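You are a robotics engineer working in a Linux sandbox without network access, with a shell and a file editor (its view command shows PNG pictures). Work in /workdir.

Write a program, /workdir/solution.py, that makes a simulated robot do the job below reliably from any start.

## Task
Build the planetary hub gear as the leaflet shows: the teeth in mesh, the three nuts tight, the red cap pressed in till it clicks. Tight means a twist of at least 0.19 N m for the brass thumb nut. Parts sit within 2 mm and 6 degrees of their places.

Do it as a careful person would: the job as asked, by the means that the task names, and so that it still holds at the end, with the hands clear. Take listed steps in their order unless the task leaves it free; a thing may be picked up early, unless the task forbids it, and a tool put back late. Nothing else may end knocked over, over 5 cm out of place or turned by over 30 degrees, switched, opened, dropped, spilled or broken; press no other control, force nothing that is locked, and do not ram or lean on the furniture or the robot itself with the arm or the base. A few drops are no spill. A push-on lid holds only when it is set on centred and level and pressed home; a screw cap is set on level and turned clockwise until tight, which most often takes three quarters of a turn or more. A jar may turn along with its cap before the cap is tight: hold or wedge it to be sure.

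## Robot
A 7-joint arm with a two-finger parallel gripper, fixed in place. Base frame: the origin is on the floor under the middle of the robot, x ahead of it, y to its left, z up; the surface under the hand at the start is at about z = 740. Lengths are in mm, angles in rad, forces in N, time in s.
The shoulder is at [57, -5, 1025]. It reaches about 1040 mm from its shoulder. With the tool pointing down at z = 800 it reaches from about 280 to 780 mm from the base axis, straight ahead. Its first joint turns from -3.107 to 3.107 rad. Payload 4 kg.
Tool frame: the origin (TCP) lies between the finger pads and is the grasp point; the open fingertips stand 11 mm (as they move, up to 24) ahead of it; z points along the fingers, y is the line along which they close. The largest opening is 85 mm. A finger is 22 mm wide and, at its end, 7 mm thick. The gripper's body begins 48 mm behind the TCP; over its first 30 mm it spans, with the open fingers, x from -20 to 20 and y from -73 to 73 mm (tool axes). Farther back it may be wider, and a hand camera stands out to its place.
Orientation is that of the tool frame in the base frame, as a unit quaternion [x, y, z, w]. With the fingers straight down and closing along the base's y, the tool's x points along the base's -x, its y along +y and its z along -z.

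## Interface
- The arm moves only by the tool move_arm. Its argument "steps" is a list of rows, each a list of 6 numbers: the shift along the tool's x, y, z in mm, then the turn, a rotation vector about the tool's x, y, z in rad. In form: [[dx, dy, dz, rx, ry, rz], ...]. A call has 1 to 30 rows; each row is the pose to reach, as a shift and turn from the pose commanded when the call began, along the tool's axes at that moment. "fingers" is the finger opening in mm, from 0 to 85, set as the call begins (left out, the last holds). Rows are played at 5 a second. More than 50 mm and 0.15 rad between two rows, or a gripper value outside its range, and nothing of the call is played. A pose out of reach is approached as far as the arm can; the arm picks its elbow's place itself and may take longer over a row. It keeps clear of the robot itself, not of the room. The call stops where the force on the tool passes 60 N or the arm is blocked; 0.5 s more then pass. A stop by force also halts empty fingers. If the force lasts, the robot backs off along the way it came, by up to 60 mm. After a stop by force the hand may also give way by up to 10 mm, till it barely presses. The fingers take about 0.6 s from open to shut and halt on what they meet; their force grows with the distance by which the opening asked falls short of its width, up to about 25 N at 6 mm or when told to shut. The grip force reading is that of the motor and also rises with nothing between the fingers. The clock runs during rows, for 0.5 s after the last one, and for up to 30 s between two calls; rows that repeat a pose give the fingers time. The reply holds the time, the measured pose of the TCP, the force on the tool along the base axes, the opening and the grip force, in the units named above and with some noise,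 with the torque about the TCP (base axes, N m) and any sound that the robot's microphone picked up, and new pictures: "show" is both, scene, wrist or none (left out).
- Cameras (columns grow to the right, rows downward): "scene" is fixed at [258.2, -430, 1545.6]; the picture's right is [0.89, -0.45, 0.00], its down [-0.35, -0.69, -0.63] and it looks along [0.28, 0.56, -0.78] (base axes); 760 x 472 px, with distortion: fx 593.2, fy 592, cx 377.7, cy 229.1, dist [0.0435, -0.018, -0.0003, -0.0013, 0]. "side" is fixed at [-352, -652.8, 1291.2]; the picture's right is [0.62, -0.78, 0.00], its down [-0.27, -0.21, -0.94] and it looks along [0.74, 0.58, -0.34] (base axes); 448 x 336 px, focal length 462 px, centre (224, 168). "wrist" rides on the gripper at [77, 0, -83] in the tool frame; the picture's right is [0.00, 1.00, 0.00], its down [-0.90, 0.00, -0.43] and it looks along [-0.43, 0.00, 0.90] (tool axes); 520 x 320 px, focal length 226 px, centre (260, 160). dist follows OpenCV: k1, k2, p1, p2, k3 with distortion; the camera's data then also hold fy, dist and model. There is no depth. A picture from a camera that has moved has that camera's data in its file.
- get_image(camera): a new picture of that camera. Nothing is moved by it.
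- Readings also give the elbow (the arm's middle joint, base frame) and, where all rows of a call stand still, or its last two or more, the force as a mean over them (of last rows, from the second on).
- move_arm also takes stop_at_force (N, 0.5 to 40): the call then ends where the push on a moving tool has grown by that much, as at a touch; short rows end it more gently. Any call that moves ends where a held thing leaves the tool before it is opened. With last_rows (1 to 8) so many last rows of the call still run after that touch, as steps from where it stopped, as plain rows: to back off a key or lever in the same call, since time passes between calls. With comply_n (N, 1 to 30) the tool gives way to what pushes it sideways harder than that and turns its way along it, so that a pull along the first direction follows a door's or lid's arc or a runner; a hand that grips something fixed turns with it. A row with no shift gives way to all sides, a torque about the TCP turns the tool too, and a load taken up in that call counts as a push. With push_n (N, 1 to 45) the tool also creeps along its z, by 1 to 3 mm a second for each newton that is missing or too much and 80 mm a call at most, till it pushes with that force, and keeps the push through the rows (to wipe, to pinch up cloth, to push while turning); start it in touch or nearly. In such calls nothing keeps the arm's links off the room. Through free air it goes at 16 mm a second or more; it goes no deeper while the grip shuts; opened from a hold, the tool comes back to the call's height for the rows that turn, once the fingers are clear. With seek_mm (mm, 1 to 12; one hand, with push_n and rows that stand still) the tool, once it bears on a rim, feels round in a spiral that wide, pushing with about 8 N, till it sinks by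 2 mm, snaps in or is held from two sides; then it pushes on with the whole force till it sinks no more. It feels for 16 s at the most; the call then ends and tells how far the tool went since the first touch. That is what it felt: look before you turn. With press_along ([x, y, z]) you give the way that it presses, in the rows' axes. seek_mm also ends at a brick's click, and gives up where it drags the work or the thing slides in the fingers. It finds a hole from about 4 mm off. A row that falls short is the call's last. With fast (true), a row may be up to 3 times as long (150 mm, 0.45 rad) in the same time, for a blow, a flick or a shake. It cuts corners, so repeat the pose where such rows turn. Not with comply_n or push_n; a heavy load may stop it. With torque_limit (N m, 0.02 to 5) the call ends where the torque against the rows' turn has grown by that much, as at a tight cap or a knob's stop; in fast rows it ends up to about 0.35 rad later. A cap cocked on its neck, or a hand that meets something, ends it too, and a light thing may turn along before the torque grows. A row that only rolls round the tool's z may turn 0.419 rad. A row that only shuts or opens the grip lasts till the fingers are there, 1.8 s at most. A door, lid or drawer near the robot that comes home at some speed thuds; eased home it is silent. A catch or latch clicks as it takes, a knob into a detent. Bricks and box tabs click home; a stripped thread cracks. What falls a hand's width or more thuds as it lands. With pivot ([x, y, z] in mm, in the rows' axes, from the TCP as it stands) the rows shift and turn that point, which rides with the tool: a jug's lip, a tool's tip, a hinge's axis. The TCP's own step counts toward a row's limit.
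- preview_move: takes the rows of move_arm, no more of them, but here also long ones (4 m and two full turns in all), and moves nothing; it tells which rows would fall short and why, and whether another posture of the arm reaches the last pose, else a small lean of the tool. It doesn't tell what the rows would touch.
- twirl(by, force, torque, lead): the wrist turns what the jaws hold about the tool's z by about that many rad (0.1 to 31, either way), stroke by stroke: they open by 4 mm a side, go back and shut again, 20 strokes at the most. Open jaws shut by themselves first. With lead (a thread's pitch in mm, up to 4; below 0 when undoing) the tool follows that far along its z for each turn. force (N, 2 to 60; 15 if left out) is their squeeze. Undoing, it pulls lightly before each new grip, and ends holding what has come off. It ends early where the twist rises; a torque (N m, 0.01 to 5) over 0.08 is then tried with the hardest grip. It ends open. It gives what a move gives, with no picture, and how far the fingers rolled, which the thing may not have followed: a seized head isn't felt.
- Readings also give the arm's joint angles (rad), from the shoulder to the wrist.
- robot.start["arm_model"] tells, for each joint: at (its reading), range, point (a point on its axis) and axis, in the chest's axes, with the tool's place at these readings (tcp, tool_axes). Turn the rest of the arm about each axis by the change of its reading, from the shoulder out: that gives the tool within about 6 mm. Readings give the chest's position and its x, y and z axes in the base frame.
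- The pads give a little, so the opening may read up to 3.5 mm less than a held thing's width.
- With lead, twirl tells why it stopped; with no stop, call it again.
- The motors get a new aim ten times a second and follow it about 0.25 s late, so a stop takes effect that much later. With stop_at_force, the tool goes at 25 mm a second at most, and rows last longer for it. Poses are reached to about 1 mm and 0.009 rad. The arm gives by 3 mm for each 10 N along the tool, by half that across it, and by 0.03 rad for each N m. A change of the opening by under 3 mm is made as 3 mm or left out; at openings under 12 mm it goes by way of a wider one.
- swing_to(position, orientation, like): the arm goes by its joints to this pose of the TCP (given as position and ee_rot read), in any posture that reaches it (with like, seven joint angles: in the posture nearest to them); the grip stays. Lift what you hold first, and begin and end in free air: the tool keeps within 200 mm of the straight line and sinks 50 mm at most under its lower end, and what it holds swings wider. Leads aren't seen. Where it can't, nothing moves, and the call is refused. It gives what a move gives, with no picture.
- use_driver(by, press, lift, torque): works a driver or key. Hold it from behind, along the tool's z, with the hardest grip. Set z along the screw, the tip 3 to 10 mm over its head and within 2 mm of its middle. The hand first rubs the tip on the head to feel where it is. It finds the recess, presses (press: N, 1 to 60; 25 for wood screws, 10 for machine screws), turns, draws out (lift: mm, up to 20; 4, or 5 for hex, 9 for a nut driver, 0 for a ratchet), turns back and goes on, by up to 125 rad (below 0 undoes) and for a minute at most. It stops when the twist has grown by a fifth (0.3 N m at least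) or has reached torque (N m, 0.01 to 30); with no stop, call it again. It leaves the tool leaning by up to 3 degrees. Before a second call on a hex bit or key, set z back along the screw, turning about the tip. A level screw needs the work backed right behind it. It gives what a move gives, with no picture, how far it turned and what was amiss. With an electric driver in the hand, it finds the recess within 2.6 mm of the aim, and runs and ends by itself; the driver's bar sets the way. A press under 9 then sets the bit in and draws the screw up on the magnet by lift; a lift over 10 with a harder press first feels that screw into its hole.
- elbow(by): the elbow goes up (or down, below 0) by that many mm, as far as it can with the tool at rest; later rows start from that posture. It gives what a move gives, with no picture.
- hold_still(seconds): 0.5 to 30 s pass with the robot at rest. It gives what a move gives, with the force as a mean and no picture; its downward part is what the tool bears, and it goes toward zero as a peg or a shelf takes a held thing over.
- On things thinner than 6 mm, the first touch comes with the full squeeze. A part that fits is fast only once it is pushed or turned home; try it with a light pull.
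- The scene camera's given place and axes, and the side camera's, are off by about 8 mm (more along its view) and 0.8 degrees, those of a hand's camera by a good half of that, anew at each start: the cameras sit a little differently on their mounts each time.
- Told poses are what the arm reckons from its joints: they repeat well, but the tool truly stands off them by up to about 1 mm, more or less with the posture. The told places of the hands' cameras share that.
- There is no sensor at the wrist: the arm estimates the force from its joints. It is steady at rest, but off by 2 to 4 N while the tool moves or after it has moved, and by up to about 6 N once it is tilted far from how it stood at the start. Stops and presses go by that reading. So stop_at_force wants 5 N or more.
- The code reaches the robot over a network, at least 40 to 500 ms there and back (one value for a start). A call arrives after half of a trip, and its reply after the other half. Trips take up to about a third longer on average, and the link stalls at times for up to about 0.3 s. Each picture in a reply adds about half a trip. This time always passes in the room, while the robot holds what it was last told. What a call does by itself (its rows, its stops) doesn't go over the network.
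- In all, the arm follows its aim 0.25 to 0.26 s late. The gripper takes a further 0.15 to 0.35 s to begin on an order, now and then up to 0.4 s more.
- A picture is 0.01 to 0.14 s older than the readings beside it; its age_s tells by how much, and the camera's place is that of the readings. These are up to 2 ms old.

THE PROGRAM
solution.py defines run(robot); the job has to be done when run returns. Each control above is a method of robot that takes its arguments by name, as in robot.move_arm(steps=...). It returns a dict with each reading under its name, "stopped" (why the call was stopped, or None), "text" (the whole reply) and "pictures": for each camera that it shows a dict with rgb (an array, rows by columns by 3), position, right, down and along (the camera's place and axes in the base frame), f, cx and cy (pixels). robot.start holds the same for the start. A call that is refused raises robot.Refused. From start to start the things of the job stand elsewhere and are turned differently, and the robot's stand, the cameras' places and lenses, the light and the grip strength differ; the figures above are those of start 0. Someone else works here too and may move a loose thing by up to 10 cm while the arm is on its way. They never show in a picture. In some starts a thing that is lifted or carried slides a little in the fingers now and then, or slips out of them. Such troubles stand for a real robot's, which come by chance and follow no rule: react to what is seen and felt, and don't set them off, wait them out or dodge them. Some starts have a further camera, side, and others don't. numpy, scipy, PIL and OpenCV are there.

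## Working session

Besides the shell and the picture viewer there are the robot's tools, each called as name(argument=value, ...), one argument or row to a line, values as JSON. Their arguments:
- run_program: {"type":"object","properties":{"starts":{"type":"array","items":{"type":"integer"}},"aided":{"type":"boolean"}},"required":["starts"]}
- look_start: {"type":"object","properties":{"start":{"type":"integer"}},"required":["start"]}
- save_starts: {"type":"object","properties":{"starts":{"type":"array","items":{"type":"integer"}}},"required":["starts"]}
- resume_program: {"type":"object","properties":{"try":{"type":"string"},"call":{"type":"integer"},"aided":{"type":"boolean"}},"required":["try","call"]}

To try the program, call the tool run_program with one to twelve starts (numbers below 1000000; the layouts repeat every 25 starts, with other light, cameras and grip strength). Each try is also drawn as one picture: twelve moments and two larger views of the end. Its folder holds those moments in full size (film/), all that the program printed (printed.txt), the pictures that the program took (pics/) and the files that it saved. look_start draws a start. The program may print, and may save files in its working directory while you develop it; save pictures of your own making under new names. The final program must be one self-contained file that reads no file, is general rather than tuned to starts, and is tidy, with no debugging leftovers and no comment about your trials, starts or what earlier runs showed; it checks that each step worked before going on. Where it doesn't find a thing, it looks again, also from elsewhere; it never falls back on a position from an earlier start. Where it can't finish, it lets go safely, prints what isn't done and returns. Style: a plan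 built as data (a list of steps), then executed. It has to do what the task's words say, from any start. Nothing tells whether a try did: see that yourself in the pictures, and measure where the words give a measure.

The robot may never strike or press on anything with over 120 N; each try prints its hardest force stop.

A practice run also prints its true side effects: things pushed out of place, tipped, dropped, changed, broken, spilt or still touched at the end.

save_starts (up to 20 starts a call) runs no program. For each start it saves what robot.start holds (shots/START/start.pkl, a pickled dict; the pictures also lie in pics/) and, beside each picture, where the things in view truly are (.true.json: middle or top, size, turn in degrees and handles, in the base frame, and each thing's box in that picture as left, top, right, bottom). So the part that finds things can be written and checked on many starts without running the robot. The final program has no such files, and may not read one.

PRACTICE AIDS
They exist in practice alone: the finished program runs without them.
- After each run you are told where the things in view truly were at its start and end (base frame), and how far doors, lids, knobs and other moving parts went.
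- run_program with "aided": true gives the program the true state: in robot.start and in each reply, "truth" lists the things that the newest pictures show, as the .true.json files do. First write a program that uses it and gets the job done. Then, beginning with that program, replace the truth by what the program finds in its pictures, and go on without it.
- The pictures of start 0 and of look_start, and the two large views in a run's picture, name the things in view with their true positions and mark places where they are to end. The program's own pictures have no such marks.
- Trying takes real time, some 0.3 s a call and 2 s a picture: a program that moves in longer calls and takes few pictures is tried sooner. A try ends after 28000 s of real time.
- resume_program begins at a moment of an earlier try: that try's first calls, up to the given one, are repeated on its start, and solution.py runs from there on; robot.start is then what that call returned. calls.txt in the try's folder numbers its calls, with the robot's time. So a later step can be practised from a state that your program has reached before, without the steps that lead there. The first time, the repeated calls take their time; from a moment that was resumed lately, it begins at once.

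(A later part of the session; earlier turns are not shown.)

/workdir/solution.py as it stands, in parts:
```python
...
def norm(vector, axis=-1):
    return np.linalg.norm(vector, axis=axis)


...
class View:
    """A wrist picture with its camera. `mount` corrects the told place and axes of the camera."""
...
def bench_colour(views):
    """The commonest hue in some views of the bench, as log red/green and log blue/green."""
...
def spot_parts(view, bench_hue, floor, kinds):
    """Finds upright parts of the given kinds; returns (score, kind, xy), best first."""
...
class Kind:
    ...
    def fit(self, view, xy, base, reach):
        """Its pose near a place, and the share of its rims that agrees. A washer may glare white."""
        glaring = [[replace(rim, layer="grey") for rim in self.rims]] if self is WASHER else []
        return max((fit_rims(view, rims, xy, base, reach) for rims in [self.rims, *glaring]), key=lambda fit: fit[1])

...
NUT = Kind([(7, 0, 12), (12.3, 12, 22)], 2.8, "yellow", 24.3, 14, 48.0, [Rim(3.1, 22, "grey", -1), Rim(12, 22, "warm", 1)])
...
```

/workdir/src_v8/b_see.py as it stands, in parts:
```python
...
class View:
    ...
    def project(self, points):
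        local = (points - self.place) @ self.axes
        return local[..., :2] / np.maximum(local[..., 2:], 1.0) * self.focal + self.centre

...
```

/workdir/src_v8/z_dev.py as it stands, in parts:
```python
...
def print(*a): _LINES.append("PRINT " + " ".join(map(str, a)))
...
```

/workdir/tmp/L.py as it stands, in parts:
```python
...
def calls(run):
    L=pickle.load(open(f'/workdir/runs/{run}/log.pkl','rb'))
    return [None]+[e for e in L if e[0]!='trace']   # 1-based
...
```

```bash
cd /workdir && grep -n "def " src/f_hand.py; sed -n '/def survey/,/def pick/p' src/f_hand.py | head -220
```

```text
17:    def opening(self):
34:    def __init__(self, robot):
42:    def held_place(self, pose):
47:    def hold_pose(self, xy, base, yaw):
53:    def cruise_height(self):
58:    def lifted(self, pose, solids):
66:    def begin_high(self, pose):
73:    def travel(self, end, **options):
84:    def cross(self, end, **options):
122:    def check_hold(self):
126:    def raised_clear(self, pose, gap, without=None):
135:    def eye_pose(self, xy, yaw, lean, tips, back=55.0):
143:    def look_round(self, xy, tips):
153:    def picture_from(self, pose):
157:    def touch(self, xy, yaw, height, gap=0.0, above=5.0):
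167:    def survey(self, twist=0.0):
181:    def wanted_names(self):
184:    def measure(self, thing):
202:    def outline_in(self, views, thing, solids):
221:    def locate(self, thing):
246:    def inspect(self, thing):
256:    def doubts(self, thing):
259:    def find(self, name):
283:    def usual_grips(self, thing, yaw, lean, set_lean):
292:    def fallen_grip(self, thing, yaw, lean, set_lean):
302:    def rough_grips(self, thing, along):
322:    def grips(self, thing):
348:    def choose_grip(self, thing, noted=None):
352:        def rating(option):
369:    def grasp(self, thing, grip):
409:    def lift(self, by):
415:    def pick(self, name):
437:    def free_place(self):
454:    def put_down(self):
468:    def let_go(self, base, margin=6.0):
478:    def empty_hand(self):
    def survey(self, twist=0.0):
        """Takes pictures of the whole bench."""
        arm, views = self.arm, []
        for heading, radius, lean in SURVEY:
            yaw = heading + twist
            pose = Pose(np.r_[SHOULDER[:2] + polar(radius, yaw), self.floor + 330] - attitude(yaw, lean) @ CAMERA, yaw, lean)
            if not views:
                self.begin_high(pose)
            arm.go(pose)
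            views.append(arm.look())
        self.hide_build(views)
        self.map_bench(views)
        return views

    def wanted_names(self):
        return list({s.part: None for s in PLAN if s.part != "carrier" and (s.part, s.index) not in self.built})

    def measure(self, thing):
        """Brings the place and turn of a standing part up to date from close by; says whether it is there."""
        kind, base, grip = thing.kind, self.floor + thing.base, self.choose_grip(replace(thing, measured=True), thing).pose
        tips = thing.base + kind.height + (50 if kind.heavy else 20)
        for rise, back, reach in ((0, 40 if kind.heavy else 55, 8.0), (25, 25, 16.0)):
            self.travel(self.eye_pose(thing.xy, grip.yaw, grip.lean, tips + rise, back), fingers=kind.width + 10)
            view = self.arm.look()
            pose, share = kind.fit(view, thing.xy, base, reach + 8 * kind.heavy)
            pose[2], clear = kind.phase(view, pose, base)
            if kind is COVER:
                pose, share = fit_turned(view, kind.rims + COVER_HOLES, pose, base)
            trace("measure", thing.name, pose.round(2), (pose[:2] - thing.xy).round(1), round(share, 2), round(clear, 2))
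            thing.measured = share >= 0.6 and clear >= 0.4
            if thing.measured:
                thing.xy, thing.turn = pose[:2], pose[2]
                break
        return thing.measured

    def outline_in(self, views, thing, solids):
        """The best fit of a part in some views.

        The rack's wood is as yellow as brass, and steel that does not gleam shows only against the bare bench.
        """
        kind, layers = thing.kind, [colour_layers(view, self.hue) for view in views]
        self.hide_look_alikes(views, thing.name)
        fit = fit_outline(views, [layer[kind.colour] for layer in layers], kind, thing.xy, self.floor, solids)
        if kind.colour == "yellow":
            rack = [stand for stand in self.stands if stand[3] == RACK_HEIGHT]
            on_wood = any(norm(fit[1][:2] - stand[:2]) < stand[2] + kind.radius + 8 for stand in rack)
            return fit[0] - 0.5 * on_wood, *fit[1:]
        if kind.colour != "gleam" or fit[0] > 0.85:
            return fit
        for view, (*xy, radius, top) in product(views, self.obstacles(thing)):
            view.hide_cylinder(xy, radius + (9 if top == self.floor + BLOCK_HEIGHT else 3), self.floor, top)
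        dull = fit_outline(views, [layer["steel"] for layer in layers], kind, thing.xy, self.floor, solids)
        return max(fit, dull, key=lambda found: found[0])

    def locate(self, thing):
        """Finds how a part lies that is somewhere near its noted place; says whether it is there."""
        kind = thing.kind
        twins = [(*self.seat(name, index), 0.7 * kind.radius + 3, np.inf) for name, index in self.built if name == thing.name]
        solids = np.vstack([self.solids(thing), *twins])
        earlier = self.build_pictures.get(len(self.built))
        if earlier and norm(thing.xy - self.carrier[:2]) < 2 * CARRIER.radius:
            views = [self.picture_from(pose) for pose, _ in earlier]
            colours = [changes(view, before, self.floor + 25) for view, (_, before) in zip(views, earlier)]
            score, middle, axis = fit_outline(views, colours, kind, self.carrier[:2], self.floor, solids)
            trace("CHANGED", thing.name, round(score, 2), (middle - self.floor * UP).round(1), axis.round(2), _keep(self, thing, views, solids, middle, [b for _, b in earlier]))
            if score > 0.7 and norm(middle[:2] - self.carrier[:2]) < DECK_R:
                thing.settle(middle, axis, self.floor)
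                return True
        for second in (False, True):
            near, views = thing.xy, [self.picture_from(pose) for pose in self.look_round(thing.xy, 48 + kind.radius)]
            score, middle, axis = self.outline_in(views, thing, solids)
            trace("LOCATE", thing.name, round(score, 2), near.round(), (middle - self.floor * UP).round(1), axis.round(2), _keep(self, thing, views, solids, middle))
            thing.settle(middle, axis, self.floor)
            if score < 0.56 or not read_cells(self.usable, thing.xy[None]):
                return False
            if score > (0.78 if second else 0.85) and (second or norm(thing.xy - near) < 25):
                return True
        return score > 0.62 and thing.base == 0 and norm(thing.xy - near) < 3       # faint, but twice the same on bare bench

    def inspect(self, thing):
        """Learns enough about a noted part to take it; says whether it is there."""
        if thing.stands() and self.measure(thing):
            return True
        if thing.laid_out or not self.locate(thing):
            return False
        if thing.stands() and (thing.base == 0 or thing.kind is WASHER):
            self.measure(thing)
        return True

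    def doubts(self, thing):
        return sum(name == thing.name and norm(xy - thing.xy) < 15 for name, xy in self.doubted)

    def find(self, name):
        """Goes to a loose part of that kind and looks at it. If it is not as noted, the bench is searched anew."""
        for twist in (None, 0.12, -0.12):
            guesses = []
            if twist is not None:
                views = self.survey(twist)
                self.take_stock(views, self.wanted_names(), name)
                guesses = self.strays(views, name)
            noted = sorted((t for t in self.things if t.name == name), key=lambda t: self.doubts(t) - t.score)
            for thing in [t for t in noted[:1] if self.doubts(t) < 3] if twist is None else noted + guesses:
                self.things = [t for t in self.things if t is not thing] + [thing]
                self.doubted.append((name, thing.xy))
                try:
                    if self.inspect(thing):
                        self.doubted.pop()
                        return thing
                except Trouble as trouble:
                    print(f"While looking for a {name}: {trouble}")
                    self.lift(20)
                self.things.remove(thing)
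        raise Trouble(f"no {name} was found")

    # ------------------------------------------------------------ choosing a grip

    def usual_grips(self, thing, yaw, lean, set_lean):
        """Grips on a part that is more or less upright: by its hub, head or edge, or by the ring's wall."""
        kind, axes = thing.kind, attitude(yaw, lean)
        point = thing.middle(self.floor) + (kind.grip_z - kind.height / 2) * thing.axis
        back = 1 if thing.needs_pinch() else np.interp(lean, [0, 0.3 if kind is WASHER else 0.8], [FINGER_HALF_WIDTH, 1])
        place = point - np.r_[polar(back, yaw), 0] + axes @ [FINGER_HALF_WIDTH, 0, -tip_length(kind.width)]
        walls = [side * RING_WALL_R * axes[:, 1] for side in (1, -1)] if kind is RING else [np.zeros(3)]
        return [Grip(Pose(place + wall - (wall @ thing.axis) * UP, yaw, lean), kind.width, set_lean) for wall in walls]

    def fallen_grip(self, thing, yaw, lean, set_lean):
        """A grip across the widest place of a part, with the fingers off the ground now and when it is put down."""
        kind, axes, middle = thing.kind, attitude(yaw, lean), thing.middle(self.floor)
        radius, low, high = max(kind.profile)
        tips = middle + (low + high - kind.height) / 2 * thing.axis + 6 * axes[:, 2]
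        for up in (UP, axes @ attitude(yaw, set_lean)[2]):
            lowest = up @ (tips - middle) - FINGER_HALF_WIDTH * abs(up @ axes[:, 0])
            tips = tips + up * max(0.0, 0.7 - kind.depth(up @ thing.axis) - lowest)
        return Grip(Pose(tips - tip_length(2 * radius) * axes[:, 2], yaw, lean), 2 * radius, set_lean)

    def rough_grips(self, thing, along):
        """Yields upright grips on whatever of a part stands out between facing sides, to get it out of a tight place."""
        points = thing.surface(self.floor)
        top = np.r_[thing.xy, points[:, 2].max()]
        for yaw in along + np.pi / 12 * np.arange(-15, 16):
            axes = attitude(yaw)
            local = (points - top) @ axes
            for depth, aside in product((6, 9, 14, 20, 26), (0, -7, 7, -14, 14, -21, 21)):
                between = local[(abs(local[:, 0] - aside) < FINGER_HALF_WIDTH - 2) & (local[:, 2] < depth - 2)]
                if len(between) < 20 or depth > local[:, 2].max() - 0.5:
                    continue
                low, high = between[:, 1].min(), between[:, 1].max()
                left, right = (between[abs(between[:, 1] - side) < 0.4].mean(0) for side in (low, high))
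                below = local[(abs(local[:, 0] - aside) < FINGER_HALF_WIDTH + 1) & (local[:, 2] < depth + 1), 1]
                skew = norm((left - right)[::2]) / (high - low + 1e-6)
                if skew < 0.35 and np.ptp(below) < high - low + 1.5 and high - low > 8:
                    place = top + axes @ [aside, (low + high) / 2, depth - tip_length(high - low)]
                    cost = 35 + abs(yaw - bearing(thing.xy)) + 20 * skew + 0.2 * abs(aside) + 20 / depth
                    yield cost, Grip(Pose(place, yaw), high - low, 0.0, rough=True)

    def grips(self, thing):
        """Yields the grips for a part, each with a cost for the handling that it leaves to be done."""
        kind, heading = thing.kind, bearing(self.carrier if thing.needs_pinch() else thing.xy)
        on_rack = kind is WASHER and thing.laid_out     # its ribs leave the edge free only along the rack
        along = self.rack_angle + np.pi / 2 if on_rack else np.arctan2(thing.axis[1], thing.axis[0])
        yaws = heading + wrap(along - heading, np.pi) + np.pi * np.arange(-1, 2)
        for yaw in yaws if on_rack else np.r_[yaws, heading + 0.26 * np.arange(-9, 10)]:
            askew = abs(thing.axis[:2] @ polar(1, yaw + np.pi / 2))
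            tilt = np.arctan2(thing.axis[:2] @ polar(1, yaw), thing.axis[2])
            for lean in LEANS if askew < 0.3 else []:
                cost = abs(yaw - heading) + 5 * abs(lean) + 30 * askew
                if thing.axis[2] > 0.88 or kind.flat:
                    if lean >= 0.1 * thing.needs_pinch():
                        cost += 25 * (lean > 0 and thing.measured and kind is not WASHER)
                        cost += 15 * (lean < 0.2 and thing.needs_pinch())
                        set_lean = np.clip(lean + tilt, LEANS[0], LEANS[-1])
                        yield from ((cost, grip) for grip in self.usual_grips(thing, yaw, lean, set_lean))
                    continue
                turns = [(0, tilt)] + [(15, wrap(tilt + side)) for side in (np.pi / 2, -np.pi / 2) if abs(tilt) > 2.2]
                turns = [(more, turn) for more, turn in turns if LEANS[0] - 0.2 < lean + turn < LEANS[-1] + 0.2]
                more, turn = turns[0] if turns else (30, 0)
                set_lean = np.clip(lean + turn, LEANS[0], LEANS[-1])
                yield cost + more, self.fallen_grip(thing, yaw, lean, set_lean)
        if not thing.measured and not kind.flat:
            yield from self.rough_grips(thing, yaws[1])

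    def choose_grip(self, thing, noted=None):
        """The grip that is easiest, keeps clear of other things and has not failed before."""
        obstacles, reach = self.obstacles(noted or thing, thing.base), thing.kind.reach

        def rating(option):
            cost, grip = option
            pose = grip.pose
            room = clearance([pose, pose.shifted(25 * UP)], grip.opening(), obstacles)
            failed = sum(norm(p.place - pose.place) < 20 and abs(p.yaw - pose.yaw) + abs(p.lean - pose.lean) / 2 < 0.2
                         for p in self.failed_grips)
            return 6 * min(room, 0) + 3 * min(room, 3) + min(room, 12) - cost - 10 * failed

        options = [(cost, grip) for cost, grip in self.grips(thing)
                   if grip.pose.in_reach(reach) and grip.pose.shifted(18 * UP).in_reach(reach)]
        if not options:
            self.doubted.append((thing.name, thing.xy))
            raise Trouble(f"the {thing.name} is out of reach")
        return max(options, key=rating)[1]

    # ------------------------------------------------------------ taking and putting down

    def grasp(self, thing, grip):
        """Closes the fingers on a part and lifts it a little."""
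        arm, kind, pose = self.arm, thing.kind, grip.pose
        top = thing.middle(self.floor)[2] + kind.depth(-thing.axis[2])
        above, opening = pose.shifted(UP * (top - pose.tips(grip.width) + 5)), grip.opening() + 3 * kind.heavy
        if thing.measured and (thing.laid_out or thing.base == 0) and abs(pose.yaw - arm.pose.yaw) < 0.3:
            arm.go(above.at_height(max(arm.pose.place[2], above.place[2])).drawn_back(), above)
        else:
            self.travel(above.at_height(self.raised_clear(above, opening, thing).place[2]), fingers=opening)
        pinch = thing.needs_pinch()
        deeper = 4 if pinch or (kind.heavy and not thing.measured) else 0
        touched = arm.feel(pose.place[2] - deeper, 8.0, 1.0 if pinch else 3.0)
        if touched and arm.place[2] > pose.place[2] + (2.5 if thing.measured and not pinch else 6):
            raise Trouble(f"the fingers met something on the way to the {thing.name}")
        if touched and pinch:
            thing.base = arm.pose.tips(grip.width) - self.floor
            arm.send([arm.pose.shifted(-24 * GIVE * UP)])
        arm.stay(fingers=0)
```

```bash
cd /workdir && cat src/d_parts.py
```

```text
# ---------------------------------------------------------------- the parts

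@dataclass
class Kind:
    """A kind of part. Heights count from its underside; `rest` and `seat` from the bench to its underside."""
    profile: list       # cylinders (radius, from, to) along its axis
    bore: float
    colour: str
    width: float        # between the jaws
    grip_z: float       # of the fingertips
    seat: float         # in the build
    rims: list
    rest: float = 0.0   # where it is laid out
    teeth: int = 0
    tooth_radii: tuple = ()
    tooth_z: float = 0.0

    def __post_init__(self):
        self.radius, self.height = max(self.profile)[0], self.profile[-1][2]
        self.flat, self.heavy = self.radius > self.height, self.radius > 40
        self.reach = LOADED_REACH if self.heavy else WRIST_REACH
        self.least_upright = 0.8 if self.heavy else -0.01 if len(self.profile) == 1 else -1.0

    def depth(self, upright):
        """How far it reaches below its middle; `upright` is the upward part of its axis."""
        aslant = np.sqrt(max(0.0, 1 - upright ** 2))
        return max(radius * aslant - (z - self.height / 2) * upright for radius, *ends in self.profile for z in ends)

    def solids(self, xy, base):
        return [(*xy, radius, base + top) for radius, _, top in self.profile]

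    def fit(self, view, xy, base, reach):
        """Its pose near a place, and the share of its rims that agrees. A washer may glare white."""
        glaring = [[replace(rim, layer="grey") for rim in self.rims]] if self is WASHER else []
        return max((fit_rims(view, rims, xy, base, reach) for rims in [self.rims, *glaring]), key=lambda fit: fit[1])

    def phase(self, view, xy, base):
        """The turn of its teeth and how clearly they show."""
        return tooth_phase(view, xy, base + self.tooth_z, self.tooth_radii, self.teeth) if self.teeth else (0.0, 1.0)


def thrice(rim, distance, angle):
    return [replace(rim, offset=(distance, angle + k * THIRD)) for k in range(3)]


def raised(rim, by):
    return replace(rim, z=rim.z + by)


DECK = Rim(DECK_R, DECK_Z, "grey", 1)
POST = Rim(POST_R, POST_Z, "grey", 1)
HOLES = thrice(Rim(HOLE_R, FLOOR_Z, "grey", -1), HOLE_CIRCLE, 0.0)
STUDS = thrice(Rim(STUD_R, STUD_Z, "grey", 1), STUD_CIRCLE, THIRD / 2)
NUT_TOP = [Rim(3.1, 22, "grey", -1), Rim(12, 22, "warm", 1, facing=-1)]
COVER_HOLES = (thrice(Rim(5.5, 5, "blue", -1), HOLE_CIRCLE, 0.0)
               + thrice(Rim(3.6, 5, "blue", -1), STUD_CIRCLE, THIRD / 2))

CARRIER = Kind([(70, 0, DECK_Z), (49.5, DECK_Z, FLOOR_Z), (5, FLOOR_Z, POST_Z)], 0, "steel", 10, 20, 0, [DECK])
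RING = Kind([(62, 0, 19)], 52, "black", 12, 1.2, DECK_Z,
            [Rim(62, 19, "grey", -1, facing=-1), Rim(62, 0, "grey", -1, facing=1)],
            teeth=42, tooth_radii=(52.5, 55), tooth_z=19)
PIN = Kind([(5, 0, 44)], 0, "gleam", 10, 31, 3.3, [Rim(3.5, 44, "grey", 1)], rest=4)
WASHER = Kind([(13, 0, 2)], 5.6, "yellow", 25.5, -2.5, FLOOR_Z, [Rim(12.8, 2, "warm", 1), Rim(5.6, 2, "warm", -1)], rest=15)
PLANET = Kind([(20.3, 0, 14), (10, 14, 24)], 5.3, "gleam", 20, 16, 17, [Rim(5.35, 24, "grey", -1)],
              teeth=15, tooth_radii=(16.5, 18.5), tooth_z=14)
SUN = Kind([(16.5, 0, 14), (9.3, 14, 24)], 5.3, "yellow", 18.5, 16, 17, [Rim(5.35, 24, "grey", -1)],
           teeth=12, tooth_radii=(13, 15), tooth_z=14)
COVER = Kind([(47, 0, 5), (17.5, 5, 18)], 10, "blue", 35, 7, 42.5, [Rim(47.2, 5, "blue", 1)])
NUT = Kind([(7, 0, 12), (12.3, 12, 22)], 2.8, "yellow", 24.3, 14, 48.0, [Rim(3.1, 22, "grey", -1), Rim(12, 22, "warm", 1)])
CAP = Kind([(10.5, 0, 6), (15, 6, 14.5), (12.5, 14.5, 18)], 0, "red", 29.7, 9, 54.5, [Rim(14.3, 14, "red", 1)])
KINDS = {"carrier": CARRIER, "ring": RING, "pin": PIN, "washer": WASHER, "planet": PLANET, "sun": SUN,
         "cover": COVER, "nut": NUT, "cap": CAP}

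RING_WALL_R = 55.6          # the middle of the ring's wall
NUT_LEAD = 1.0              # of its thread
NUT_TIPS = 63.5             # fingertips that turn a nut pass over the cover's boss
NUT_TWIST = 0.4             # N m at the wrist that end a stroke: well over the 0.19 asked and the reading's noise
CERTAIN = 9.0               # the score of a part that has been in the fingers


@dataclass(eq=False)
class Thing:
    """A loose part; `xy` is under its middle and `base` is the height of its lowest point."""
    name: str
    xy: np.ndarray
    base: float
    score: float = CERTAIN
    laid_out: bool = False      # seen standing where it was laid out
    axis: np.ndarray = field(default_factory=UP.copy)       # None while it is not known how it lies
    turn: float = 0.0
    measured: bool = False

    @property
    def kind(self):
        return KINDS[self.name]

    def stands(self):
        return self.axis is not None and self.axis[2] == 1

    def needs_pinch(self):
        """A washer off its rack leaves only the corners of leaning fingers a weak hold."""
        return self.kind is WASHER and not self.laid_out

    def middle(self, floor):
        return np.r_[self.xy, floor + self.base + self.kind.depth(self.axis[2])]

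    def solids(self):
        kind = self.kind
        if self.stands():
            return kind.solids(self.xy, self.base)
        return [(*self.xy, np.hypot(kind.radius, kind.height / 2), self.base + max(kind.height, min(2 * kind.radius, 40)))]

    def surface(self, floor):
        """Points all over its mantle."""
        kind = self.kind
        return self.middle(floor) + np.vstack([(z - kind.height / 2) * self.axis + radius * spokes(self.axis, 48)
                                               for radius, low, high in kind.profile for z in np.linspace(low, high, 15)])

    def settle(self, middle, axis, floor):
        """Takes on a fitted pose, rounded to standing or lying where it is close to that."""
        self.xy, self.axis, self.base = middle[:2], axis, middle[2] - floor - self.kind.depth(axis[2])
        if self.base < 3.5:
            self.base = 0.0
            if abs(axis[2]) < 0.26:
                self.axis = np.r_[axis[:2] / norm(axis[:2]), 0.0]
        if abs(axis[2]) > (0.95 if self.base == 0 and not self.kind.flat else 0.99):
            self.axis = UP * np.sign(axis[2])
```

```bash
cd /workdir && sed -n '/^def colour_layers/,/^def leaflet_mask/p' src/b_see.py | head -70; sed -n '/^def spot_parts/,/^def [a-r]/p' src/*.py | head -90; grep -n "SURVEY" src/*.py; cat runs/031_start191/pics/000_wrist.json; cat tmp/mock.py | head -40
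```

```text
def colour_layers(view, bench_hue):
    """For each named colour a layer from 0 to 1, and the log brightness beside the bench's."""
    logs = np.log(cv2.GaussianBlur(view.rgb, (0, 0), 0.6) + 4)
    red, blue = np.moveaxis(logs[..., [0, 2]] - logs[..., [1]] - bench_hue, 2, 0)
    plain = (np.hypot(red, blue) < 0.07) & (view.open > 0)
    light = logs[..., 1] - np.median(logs[..., 1][plain] if plain.sum() > 500 else logs[..., 1])

    def over(value, low, high):
        return np.clip((value - low) / (high - low), 0, 1)

    warmth, white = red - blue, over(view.rgb.min(2), 225, 245)
    glare = np.maximum(white, over(light, 0.25, 0.38))
    layers = {
        "bench": over(np.hypot(red, blue), 0.12, 0.07) * over(light, -0.85, -0.6) * (1 - white),
        "red": over(red, 0.5, 0.65) * over(blue, -0.5, -0.35),
        "blue": over(warmth, -0.2, -0.35),
        "yellow": over(blue, -0.17, -0.27),
        "cream": over(warmth, 0.2, 0.27) * over(warmth, 0.55, 0.45) * over(light, -0.7, -0.5),
        "steel": np.maximum(over(warmth, 0.07, 0.13) * over(blue, -0.25, -0.17) * over(light, -0.9, -0.6), glare),
        "black": over(light, -0.45, -0.7) * over(np.hypot(red, blue), 0.4, 0.3),
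    }
    ridges = cv2.morphologyEx(light, cv2.MORPH_TOPHAT, cv2.getStructuringElement(cv2.MORPH_ELLIPSE, (17, 17)))
    gaudy = np.max([layers[name] for name in ("red", "blue", "yellow")], 0)
    layers["gleam"] = over(ridges, 0.15, 0.4) * over(light, -0.5, -0.2) * (1 - gaudy)
    layers["light"], layers["shine"], layers["bronze"] = light, light - blue, np.maximum(layers["yellow"], glare)
    return {name: np.float32(layer) for name, layer in layers.items()}


def changes(view, before, z):
    """Where a picture differs from an earlier one from nearly the same place, from 0 to 1."""
    pixels = np.dstack(np.meshgrid(*map(np.arange, view.open.shape[::-1])))
    same = before.project(np.dstack([view.on_plane(pixels, z), np.full(view.open.shape, z)]))
    now, then = (np.log(cv2.GaussianBlur(rgb, (0, 0), 0.8) + 10)
                 for rgb in (view.rgb, cv2.remap(before.rgb, np.float32(same), None, cv2.INTER_LINEAR)))
    then += np.median(now - then)
    step = np.maximum(now - cv2.dilate(then, np.ones((3, 3))), cv2.erode(then, np.ones((3, 3))) - now).max(2)
    return cv2.morphologyEx(np.clip((step - 0.05) / 0.1, 0, 1), cv2.MORPH_CLOSE, np.ones((5, 5)))


def cream_patches(view, layers):
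    """The convex outlines of the cream patches in a picture: the leaflet and the pin block."""
    cream = cv2.morphologyEx(np.uint8(layers["cream"] > 0.5) & view.open, cv2.MORPH_OPEN, np.ones((3, 3)))
    cream = cv2.morphologyEx(cream, cv2.MORPH_CLOSE, np.ones((5, 5)))
    for outline in cv2.findContours(cream, cv2.RETR_EXTERNAL, cv2.CHAIN_APPROX_SIMPLE)[0]:
        hull = cv2.convexHull(outline)
        if cv2.contourArea(outline) > max(400, 0.6 * cv2.contourArea(hull)):
            yield hull[:, 0]


def leaflet_mask(view, layers, floor):
def spot_parts(view, bench_hue, floor, kinds):
    """Finds upright parts of the given kinds; returns (score, kind, xy), best first."""
    layers = colour_layers(view, bench_hue)
    usable = view.open & (1 - leaflet_mask(view, layers, floor))
    found = [(score, "pin", xy) for score, xy in spot_pin_block(view, layers, floor) if "pin" in kinds]
    for kind in (k for k in kinds if k in LOOKS):
        key, (radius, z), _, _ = LOOKS[kind][0]
        scale = view.focal / (view.place[2] - floor - z)
        stride = max(1, int(scale * (2.5 if radius > 40 else 1.2)))
        near = cv2.blur(layers[key] * usable, (int(2.4 * radius * scale),) * 2)[::stride, ::stride] > 0.08
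        places = view.on_plane(np.argwhere(near)[:, ::-1] * float(stride), floor + z)
        score = np.zeros(len(places))
        for name, *rounds, wanted in LOOKS[kind]:
            value = np.zeros(len(places))
            for sign, (r, height) in zip((1, -1), filter(None, rounds)):
                pixels = view.project(circle((0, 0), r, floor + height, 20) + np.c_[places, 0 * score][:, None])
                seen = view.read(usable, pixels)
                value += sign * (view.read(layers[name], pixels) * seen).sum(1) / (seen.sum(1) + 1e-6)
                value[seen.mean(1) < 0.6] = -9
            score += value / wanted / len(LOOKS[kind])
            places, score = places[value >= wanted], score[value >= wanted]
        while len(places):
            same = norm(places - places[score.argmax()]) < max(18, radius)
            best = same & (score > 0.97 * score.max())
            found.append((float(score.max()), kind, places[best].mean(0)))
            places, score = places[~same], score[~same]
    return sorted(found, key=lambda item: -item[0])


# ---------------------------------------------------------------- moving

SHOULDER = np.array([60.0, 0.0, 1025.0])
CAMERA = np.array([77.0, 0.0, -83.0])       # in the tool's axes
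WRIST_BACK = 310.0
WRIST_REACH, LOADED_REACH = 722.0, 700.0    # from the shoulder; the second with a heavy part
FINGER_HALF_WIDTH = 11.0
GIVE = 0.3                                  # mm for each N along the tool


def attitude(yaw, lean=0.0):
src/f_hand.py:4:SURVEY = [(0.7, 420, 0.2), (0.2, 400, 0.0), (-0.1, 420, 0.2), (-0.28, 560, 0.44), (0.28, 560, 0.44), (0.8, 560, 0.44),
src/f_hand.py:170:        for heading, radius, lean in SURVEY:
{"position": [402.5, 64.2, 1144.0], "right": [0.0022, 1.0, -0.0005], "down": [0.9026, -0.0017, 0.4304], "along": [0.4304, -0.0015, -0.9026], "f": 225.6, "cx": 260.0, "cy": 160.0, "age_s": 0.046}import sys,os,pickle,json,glob,numpy as np,time
sys.path.insert(0,'/workdir'); sys.path.insert(0,'/workdir/tmp'); os.makedirs('/tmp/mock',exist_ok=True); os.chdir('/tmp/mock')
import solution as S
from scipy.spatial.transform import Rotation as R
class Mock:
    class Refused(Exception): pass
    def __init__(s,st):
        s.start=pickle.load(open(f'/workdir/shots/{st}/start.pkl','rb'))
        s.p=np.array(s.start['position'],float); s.r=R.from_quat(s.start['ee_rot']); s.gap=85; s.t=0; s.q7=0; s.width=0; s.strokes=0; s.maxs=0
    def rep(s,stopped=None,**k):
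        return dict(position=s.p.tolist(),ee_rot=s.r.as_quat().tolist(),finger_gap=s.gap,stopped=stopped,t=round(s.t,1),text='',contact_force=[0,0,0],ft_torque=[0,0,0],gripper_force=0,pictures=s.start['pictures'],**{'joint angles':[0]*6+[s.q7]},**k)
    def swing_to(s,position,orientation,like):
        s.p=np.array(position); s.r=R.from_quat(orientation); s.q7=like[6]; s.t+=6; return s.rep()
    def move_arm(s,steps,fingers=None,**kw):
        assert 1<=len(steps)<=30,len(steps)
        p0,r0=s.p.copy(),s.r
        for row in steps:
            p=p0+r0.apply(row[:3]); r=r0*R.from_rotvec(row[3:]); d=(s.r.inv()*r).as_rotvec()
            pure=np.linalg.norm(p-s.p)<1e-9 and np.linalg.norm(d[:2])<1e-9
            assert np.linalg.norm(p-s.p)<=50 and np.linalg.norm(d)<=(0.419 if pure else 0.15),(row,d)
            s.p,s.r=p,r; s.t+=0.2
            a=r.as_matrix(); y=np.arctan2(a[0,1],-a[1,1])-S.bearing(p); s.q7+=S.wrap(y-s.q7)
            s.maxs=max(s.maxs,np.linalg.norm(p-310*r.as_matrix()[:,2]-S.SHOULDER))
        s.t+=0.7
        if fingers is not None:
            assert 0<=fingers<=85; s.gap=max(fingers,s.width); s.t+=0.4
        st=None; k={}
        if 'stop_at_force' in kw and s.p[2]>p0[2]: st='pull'
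        if kw.get('stop_at_force',0)>=16: k['heard']='snap'
        if 'torque_limit' in kw:
            s.strokes+=1
            if s.strokes%9>=6 or s.strokes%9==0: st='torque'
        return s.rep(st,**k)
NAMES={'black ring gear':'ring','planet gear':'planet','sun gear':'sun','blue carrier cover':'cover','brass thumb nut':'nut','planet pin':'pin','bronze thrust washer':'washer','planet carrier':'carrier'}
G0,L0,T0=S.Job.grasp,S.Job.let_go,S.Job.touch
def go(st):
    T={}
    for f in glob.glob(f'/workdir/shots/{st}/pics/*.true.json'):
        d=json.load(open(f))
        for t in (d if isinstance(d,list) else d['things']):
```

```bash
cd /workdir && ls runs/031_start191/pics | grep png | tr '\n' ' ' | cut -c1-1500; echo; awk '$2>700 && $2<1500' runs/031_start191/calls.txt | awk '{print $4}' | sort | uniq -c
```

```text
000_scene.png 000_side.png 000_wrist.png 006_wrist.png 008_wrist.png 011_wrist.png 013_wrist.png 016_wrist.png 018_wrist.png 021_wrist.png 023_wrist.png 026_wrist.png 028_wrist.png 031_wrist.png 033_wrist.png 036_wrist.png 038_wrist.png 042_wrist.png 044_wrist.png 050_wrist.png 055_wrist.png 060_wrist.png 067_wrist.png 079_wrist.png 081_wrist.png 084_wrist.png 086_wrist.png 094_wrist.png 105_wrist.png 110_wrist.png 112_wrist.png 114_wrist.png 117_wrist.png 125_wrist.png 132_wrist.png 136_wrist.png 139_wrist.png 141_wrist.png 143_wrist.png 151_wrist.png 158_wrist.png 162_wrist.png 170_wrist.png 177_wrist.png 179_wrist.png 187_wrist.png 193_wrist.png 195_wrist.png 203_wrist.png 210_wrist.png 212_wrist.png 220_wrist.png 226_wrist.png 228_wrist.png 230_wrist.png 233_wrist.png 235_wrist.png 237_wrist.png 242_wrist.png 244_wrist.png 247_wrist.png 249_wrist.png 251_wrist.png 253_wrist.png 255_wrist.png 257_wrist.png 259_wrist.png 262_wrist.png 269_wrist.png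 277_wrist.png 279_wrist.png 281_wrist.png 283_wrist.png 285_wrist.png 293_wrist.png 300_wrist.png 302_wrist.png 304_wrist.png 307_wrist.png 309_wrist.png 316_wrist.png 324_wrist.png 326_wrist.png 328_wrist.png 340_wrist.png 347_wrist.png 355_wrist.png 357_wrist.png 369_wrist.png 377_wrist.png 378_wrist.png 384_wrist.png 386_wrist.png 398_wrist.png 405_wrist.png 415_wrist.png 461_wrist.png 463_wrist.png 465_wrist.png 467_wrist.png 469_wrist.png 471_wrist.png 473_wrist.png 475_wrist.png 478_wrist.png 480_wrist.png 482_wrist.png 484

    376 move_arm
      5 swing_to
```

```bash
cd /workdir && sed -n '/^LOOKS/,/^}/p' src/*.py; grep -n -A3 "^SURVEY" src/f_hand.py; cat > tmp/rep191.py <<'E'
import sys,json,glob,numpy as np
sys.path.insert(0,'/workdir')
import solution as S
from PIL import Image
run=sys.argv[1]
def load(f):
    d=json.load(open(f.replace('.png','.json'))); d['rgb']=np.array(Image.open(f).convert('RGB')); return d
fs=sorted(glob.glob(f'/workdir/runs/{run}/pics/*_wrist.png'))
T={l.split()[0]:l.split()[1] for l in open(f'/workdir/runs/{run}/calls.txt')}
hi=[(f,load(f)) for f in fs[1:]]
sv=[(f,d) for f,d in hi if abs(d['position'][2]-1070)<15]
views=[S.View(d,np.zeros(6)) for f,d in sv[:8]]
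hue=S.bench_colour(views); print(hue)
for f,d in sv:
    v=S.View(d,np.zeros(6))
    r=S.spot_parts(v,hue,740.,['nut','sun','cap'])
    print(f[-13:-10],np.round(d['position']),[f"{n}{s:.1f}@{x[0]:.0f},{x[1]:.0f}" for s,n,x in r])
E
python3 tmp/rep191.py 031_start191
```

```text
LOOKS = {
    "carrier": [("steel", (57, 12), None, 0.7), ("light", (59, 12), (67, 11), 0.2), ("steel", (20, 15), None, 0.5),
                ("bench", (80, 0), None, 0.5)],
    "ring": [("black", (59, 19), None, 0.85), ("light", (67, 19), (59, 19), 0.35), ("bench", (20, 0), None, 0.5)],
    "cover": [("blue", (43, 5), None, 0.75), ("blue", (43, 5), (52, 5), 0.6), ("blue", (26, 5), None, 0.6)],
    "cap": [("red", (10, 14), None, 0.85), ("red", (12.5, 14), (17.5, 14), 0.5), ("bench", (24, 14), None, 0.35)],
    "nut": [("yellow", (8, 22), None, 0.85), ("light", (4.6, 22), (1, 22), 0.45), ("yellow", (10, 22), (15, 22), 0.5),
            ("bench", (20, 22), None, 0.35)],
    "sun": [("yellow", (7.5, 24), None, 0.8), ("light", (7.2, 24), (3.3, 24), 0.6), ("yellow", (12, 14), None, 0.8),
            ("bench", (26, 14), None, 0.4)],
    "planet": [("steel", (8, 24), None, 0.65), ("light", (7.5, 24), (3.3, 24), 0.6), ("steel", (13, 14), None, 0.6),
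               ("bench", (30, 14), None, 0.4)],
    "washer": [("bronze", (9, 17), None, 0.85), ("shine", (9, 17), (2.5, 17), 0.17), ("shine", (10.5, 17), (15.5, 17), 0.26),
               ("yellow", (2.5, 17), None, 0.5), ("yellow", (21, 10), None, 0.7)],
}
4:SURVEY = [(0.7, 420, 0.2), (0.2, 400, 0.0), (-0.1, 420, 0.2), (-0.28, 560, 0.44), (0.28, 560, 0.44), (0.8, 560, 0.44),
5-          (0.7, 650, 0.73), (0.25, 650, 0.73), (-0.2, 650, 0.73)]
6-# The leans at which the hand works close to the bench; the first and the last are a right angle apart.
7-LEANS = np.r_[-0.52, -0.25, np.arange(8) * 0.15]
[-0.11748648  0.07861471]
006 [ 382.  269. 1071.] ['sun1.3@548,13', 'sun1.2@575,12']
008 [ 452.   80. 1070.] []
011 [ 478.  -42. 1071.] []
013 [ 598. -155. 1070.] ['nut2.3@780,-227', 'nut2.2@647,-360', 'nut2.1@793,24', 'cap2.0@696,-272']
016 [ 598.  155. 1071.] ['nut2.2@786,26']
018 [ 450.  402. 1071.] ['sun1.3@554,24', 'sun1.3@575,24']
021 [ 556.  418. 1071.] []
023 [ 689.  161. 1071.] ['nut2.3@789,26']
026 [ 696. -129. 1070.] ['nut2.3@650,-359', 'nut2.2@792,24', 'nut2.2@782,-226', 'cap2.0@699,-271', 'sun1.7@877,-194', 'nut1.5@875,-193']
242 [ 347.  307. 1070.] ['sun1.2@558,15']
244 [ 439.  126. 1070.] []
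247 [ 480.    9. 1070.] []
249 [ 613.  -90. 1070.] ['nut2.3@780,-226', 'nut2.3@791,24', 'nut2.2@646,-358', 'cap2.0@695,-270']
251 [ 576.  218. 1071.] ['nut2.1@785,27']
253 [ 400.  445. 1071.] []
255 [ 504.  474. 1070.] []
257 [ 666.  234. 1070.] ['nut2.1@788,28']
259 [ 708.  -52. 1070.] ['nut2.2@650,-357', 'nut2.2@781,-224', 'nut2.2@791,24', 'cap2.0@699,-268', 'sun1.7@876,-193', 'nut1.6@875,-193']
461 [ 346.  306. 1071.] ['sun1.2@541,-29', 'sun1.2@561,15']
463 [ 439.  125. 1071.] []
465 [ 480.    8. 1070.] ['nut1.8@542,181', 'sun1.2@540,181']
467 [ 613.  -89. 1070.] ['nut2.3@780,-225', 'nut2.2@518,198', 'nut2.2@646,-358', 'cap2.0@696,-271', 'sun1.3@519,197']
469 [ 575.  218. 1070.] []
471 [ 398.  445. 1070.] []
473 [ 503.  475. 1071.] []
475 [ 666.  235. 1070.] []
478 [ 707.  -52. 1071.] ['nut2.3@650,-357', 'nut2.2@781,-225', 'cap2.0@699,-268']
536 [ 412.  231. 1070.] []
538 [ 458.   31. 1071.] []
540 [ 469.  -93. 1071.] ['nut2.0@545,201', 'sun1.3@544,200']
542 [ 575. -219. 1071.] ['nut2.3@647,-361', 'nut2.2@782,-227', 'cap2.0@697,-273']
544 [ 612.   89. 1070.] ['nut2.0@776,-221', 'cap1.9@692,-259']
546 [ 497.  352. 1070.] ['sun1.2@555,19', 'sun1.2@579,19']
548 [ 604.  356. 1070.] []
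550 [ 705.   83. 1070.] ['nut2.2@780,-220']
552 [ 676. -205. 1070.] ['nut2.2@649,-361', 'nut2.1@782,-227', 'cap1.8@699,-274']
597 [ 348.  306. 1070.] ['sun1.2@561,15', 'sun1.2@540,-29']
599 [ 440.  125. 1072.] []
601 [ 479.    9. 1072.] ['nut2.0@541,181', 'sun1.2@540,182']
603 [ 613.  -89. 1072.] ['nut2.2@780,-226', 'nut2.2@518,197', 'nut2.1@646,-358', 'cap2.0@696,-271', 'sun1.3@519,197']
605 [ 575.  219. 1070.] []
607 [ 399.  446. 1070.] []
609 [ 504.  474. 1071.] []
611 [ 666.  235. 1071.] []
613 [ 708.  -52. 1071.] ['nut2.3@649,-356', 'nut2.2@781,-224', 'cap2.0@699,-268']
671 [ 412.  230. 1070.] []
673 [ 458.   32. 1070.] []
675 [ 470.  -92. 1070.] ['nut2.1@545,200', 'sun1.3@544,199']
677 [ 576. -217. 1070.] ['nut2.3@782,-228', 'nut2.2@647,-361', 'cap2.0@697,-273']
679 [ 613.   90. 1070.] ['nut2.1@776,-220', 'cap2.0@692,-259']
681 [ 496.  352. 1071.] ['sun1.2@555,19', 'sun1.2@577,19']
683 [ 603.  356. 1070.] []
685 [ 705.   84. 1070.] ['nut2.2@780,-220']
687 [ 677. -205. 1070.] ['nut2.3@649,-361', 'nut2.1@782,-227', 'cap1.9@699,-273']
753 [ 347.  306. 1071.] []
755 [ 440.  126. 1071.] []
757 [ 479.    8. 1070.] ['nut2.0@541,182', 'sun1.2@539,182']
759 [ 613.  -89. 1070.] ['nut2.2@779,-225', 'nut2.2@518,198', 'cap2.0@695,-270', 'sun1.3@519,197']
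761 [ 576.  218. 1071.] []
763 [ 399.  445. 1070.] []
765 [ 504.  474. 1071.] []
767 [ 666.  234. 1071.] []
770 [ 708.  -52. 1070.] ['nut2.2@781,-224', 'cap2.0@699,-269']
827 [ 412.  230. 1070.] ['nut1.5@533,66']
829 [ 459.   32. 1070.] []
831 [ 470.  -92. 1070.] ['nut2.2@544,200', 'sun1.3@544,199']
833 [ 576. -218. 1070.] ['nut2.1@781,-227', 'cap2.0@697,-273']
835 [ 613.   88. 1070.] ['nut2.2@776,-221', 'cap1.9@692,-260']
837 [ 495.  351. 1071.] ['nut2.2@519,49', 'sun1.3@517,50', 'sun1.2@556,18', 'sun1.2@583,19']
839 [ 604.  356. 1070.] []
841 [ 704.   84. 1070.] ['nut2.1@780,-220']
843 [ 677. -204. 1070.] ['nut2.1@782,-227', 'cap1.9@699,-273']
```

```bash
cd /workdir && cat > tmp/close191.py <<'E'
import sys,json,glob,numpy as np
sys.path.insert(0,'/workdir')
import solution as S
from PIL import Image, ImageDraw
run='031_start191'
def load(f):
    d=json.load(open(f.replace('.png','.json'))); d['rgb']=np.array(Image.open(f).convert('RGB')); return d
fs=sorted(glob.glob(f'/workdir/runs/{run}/pics/*_wrist.png'))
tiles=[]
for f in fs:
    n=int(f[-13:-10])
    if n<370: continue
    d=load(f)
    if d['position'][2]>1000: continue
    v=S.View(d,np.zeros(6))
    for xy in ([780,-233],[646,-364],[790,18]):
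        px=v.project(np.array([[*xy,762.]]))[0]
        if np.linalg.norm(v.place[:2]-xy)<170 and 20<px[0]<500 and 20<px[1]<300:
            pose,share=S.NUT.fit(v,np.array(xy,float),740.,12.)
            print(n,xy,np.round(d['position']),np.round(d['along'],2),pose.round(1),round(share,2))
            c=Image.fromarray(d['rgb']).crop((int(px[0])-50,int(px[1])-50,int(px[0])+50,int(px[1])+50)).resize((200,200),Image.BICUBIC)
            ImageDraw.Draw(c).text((3,3),f"{n} {share:.2f}",fill=(255,0,0)); tiles.append(c)
M=Image.new('RGB',(1400,200*((len(tiles)+6)//7)))
for i,c in enumerate(tiles): M.paste(c,((i%7)*200,(i//7)*200))
M.save('/workdir/tmp/close191.png')
E
python3 tmp/close191.py; sed -n '/^class Rim/,/^def tooth_phase/p' src/b_see.py
```

```text
386 [790, 18] [808.  18. 900.] [-0.29 -0.01 -0.96] [788.8  22.4   0. ] 1.0
554 [780, -233] [ 711. -339.  918.] [-0.24  0.16 -0.96] [ 780.3 -229.7    0. ] 0.61
554 [646, -364] [ 711. -339.  918.] [-0.24  0.16 -0.96] [ 648.1 -363.     0. ] 1.0
556 [646, -364] [ 689. -420.  918.] [-0.24  0.16 -0.96] [ 647.6 -365.     0. ] 0.91
558 [646, -364] [ 623. -471.  918.] [-0.24  0.16 -0.96] [ 646.1 -365.9    0. ] 0.68
689 [646, -364] [ 664. -380.  889.] [-0.36  0.23 -0.9 ] [ 646.4 -363.8    0. ] 1.0
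845 [780, -233] [ 796. -239.  899.] [-0.28  0.09 -0.96] [ 779.9 -228.1    0. ] 1.0
915 [646, -364] [ 716. -289.  885.] [-0.4   0.17 -0.9 ] [ 654. -362.    0.] 0.0
class Rim:
    """A level circular edge of a part; `sign` is +1 where the inside is brighter in `layer`.

    With `facing` only the arc counts whose outer wall looks to the camera (+1) or away from it (-1).
    """
    radius: float
    z: float
    layer: str
    sign: int
    offset: tuple = (0.0, 0.0)      # distance and angle from the part's axis
    facing: int = 0

    def centre(self, pose):
        return pose[:2] + polar(self.offset[0], self.offset[1] + pose[2])

    def count(self):
        return int(np.clip(5 * self.radius, 20, 120))


def edge_slopes(view, rim, centres, floor, offsets):
    """The brightness step across a rim, for each centre, point of the rim and radial offset."""
    rays = circle((0, 0), 1.0, 0.0, rim.count())
    base = np.c_[centres, np.full(len(centres), floor + rim.z)]
    pixels = view.project(base[:, None, None] + rays[None, :, None] * (rim.radius + offsets)[:, None])
    levels = view.read(view.layer(rim.layer), pixels)
    outward = (view.place[:2] - centres) @ rays[:, :2].T - rim.radius
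    return pixels, -rim.sign * levels, view.shows(pixels).all(-1) & (rim.facing * outward >= 0)


def coarse_fit(view, rims, pose, floor, reach):
    """Tries shifts of the pose on a grid and returns the one at which the rims stand out most."""
    steps = np.arange(-reach, reach + 0.01, max(0.5, reach / 12))
    shifts = np.stack(np.meshgrid(steps, steps), -1).reshape(-1, 2)
    span = max(0.7, reach / 14)
    score = np.zeros(len(shifts))
    for rim in rims:
        _, levels, seen = edge_slopes(view, rim, rim.centre(pose) + shifts, floor, np.array([-span, span]))
        score += (np.clip(levels[..., 1] - levels[..., 0], -25, 25) * seen).mean(1) * np.sqrt(rim.count())
    return pose + np.r_[shifts[score.argmax()], 0]


def edge_pixels(view, rim, pose, floor, width=1.3):
    """The picture points of a rim near where the pose puts it, and how many were looked for."""
    centre = rim.centre(pose)
    grain = norm(np.r_[centre, floor + rim.z] - view.place) / view.focal / 4
    offsets = np.arange(-round(width / grain) - 5, round(width / grain) + 6) * grain
    pixels, levels, seen = (a[0] for a in edge_slopes(view, rim, centre[None], floor, offsets))
    slope = gaussian_filter1d(levels, 2, axis=1, order=1) * 4
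    peak, row = slope[:, 4:-4].argmax(1) + 4, np.arange(len(slope))
    before, top, after = slope[row, peak - 1], slope[row, peak], slope[row, peak + 1]
    part = 0.5 * (before - after) / np.minimum(before - 2 * top + after, -1e-6)
    found = pixels[row, peak] + part[:, None] * (pixels[row, peak + 1] - pixels[row, peak])
    return found[seen & (top > 3) & (top >= before) & (top >= after)], int(seen.sum())


def rim_misses(view, rim, pixels, pose, floor):
    return norm(view.on_plane(pixels, floor + rim.z) - rim.centre(pose)) - rim.radius


def fit_rims(view, rims, pose, floor, reach=3.0, turn_doubt=1e-4):
    """Fits x, y and turn of a part to its rims. Returns the pose and the share of rim that agrees."""
    guess = np.r_[pose, 0.0][:3]
    pose = coarse_fit(view, rims, guess, floor, reach)
    for width in (1.6, 1.0):
        edges = [edge_pixels(view, rim, pose, floor, width) for rim in rims]

        def misses(x):
            return [rim_misses(view, rim, pixels, x[:3], floor) - swell
                    for rim, (pixels, _), swell in zip(rims, edges, x[3:])]

        def costs(x):
            return np.concatenate(misses(x) + [x[3:] * 2, (x[:2] - pose[:2]) * 0.02, [(x[2] - guess[2]) / turn_doubt * 0.1]])

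        best = least_squares(costs, np.r_[pose, np.zeros(len(rims))], loss="soft_l1", f_scale=0.12,
                             x_scale=np.r_[1, 1, 0.02, np.ones(len(rims))]).x
        pose = best[:3]
    agreeing = sum((abs(m) < 0.45).sum() for m in misses(best))
    wanted = max(sum(seen for _, seen in edges), 0.3 * sum(rim.count() for rim in rims))
    return pose, agreeing / wanted


def fit_turned(view, rims, pose, floor, reach=0, swing=THIRD / 2):
    """Like fit_rims, for a threefold part whose turn may be off by up to `swing`."""
    shifts, span = np.arange(-reach, reach + 1), np.array([-1.5, 1.5])
    tries = pose + np.stack(np.meshgrid(shifts, shifts, np.arange(-swing, swing, 0.02)), -1).reshape(-1, 3)
    contrast = sum(np.diff(edge_slopes(view, rim, rim.centre(tries.T).T, floor, span)[1]).mean((1, 2)) for rim in rims)
    return fit_rims(view, rims, tries[contrast.argmax()], floor, 1.0, 0.1)


def tooth_phase(view, centre, z, radii, teeth):
```

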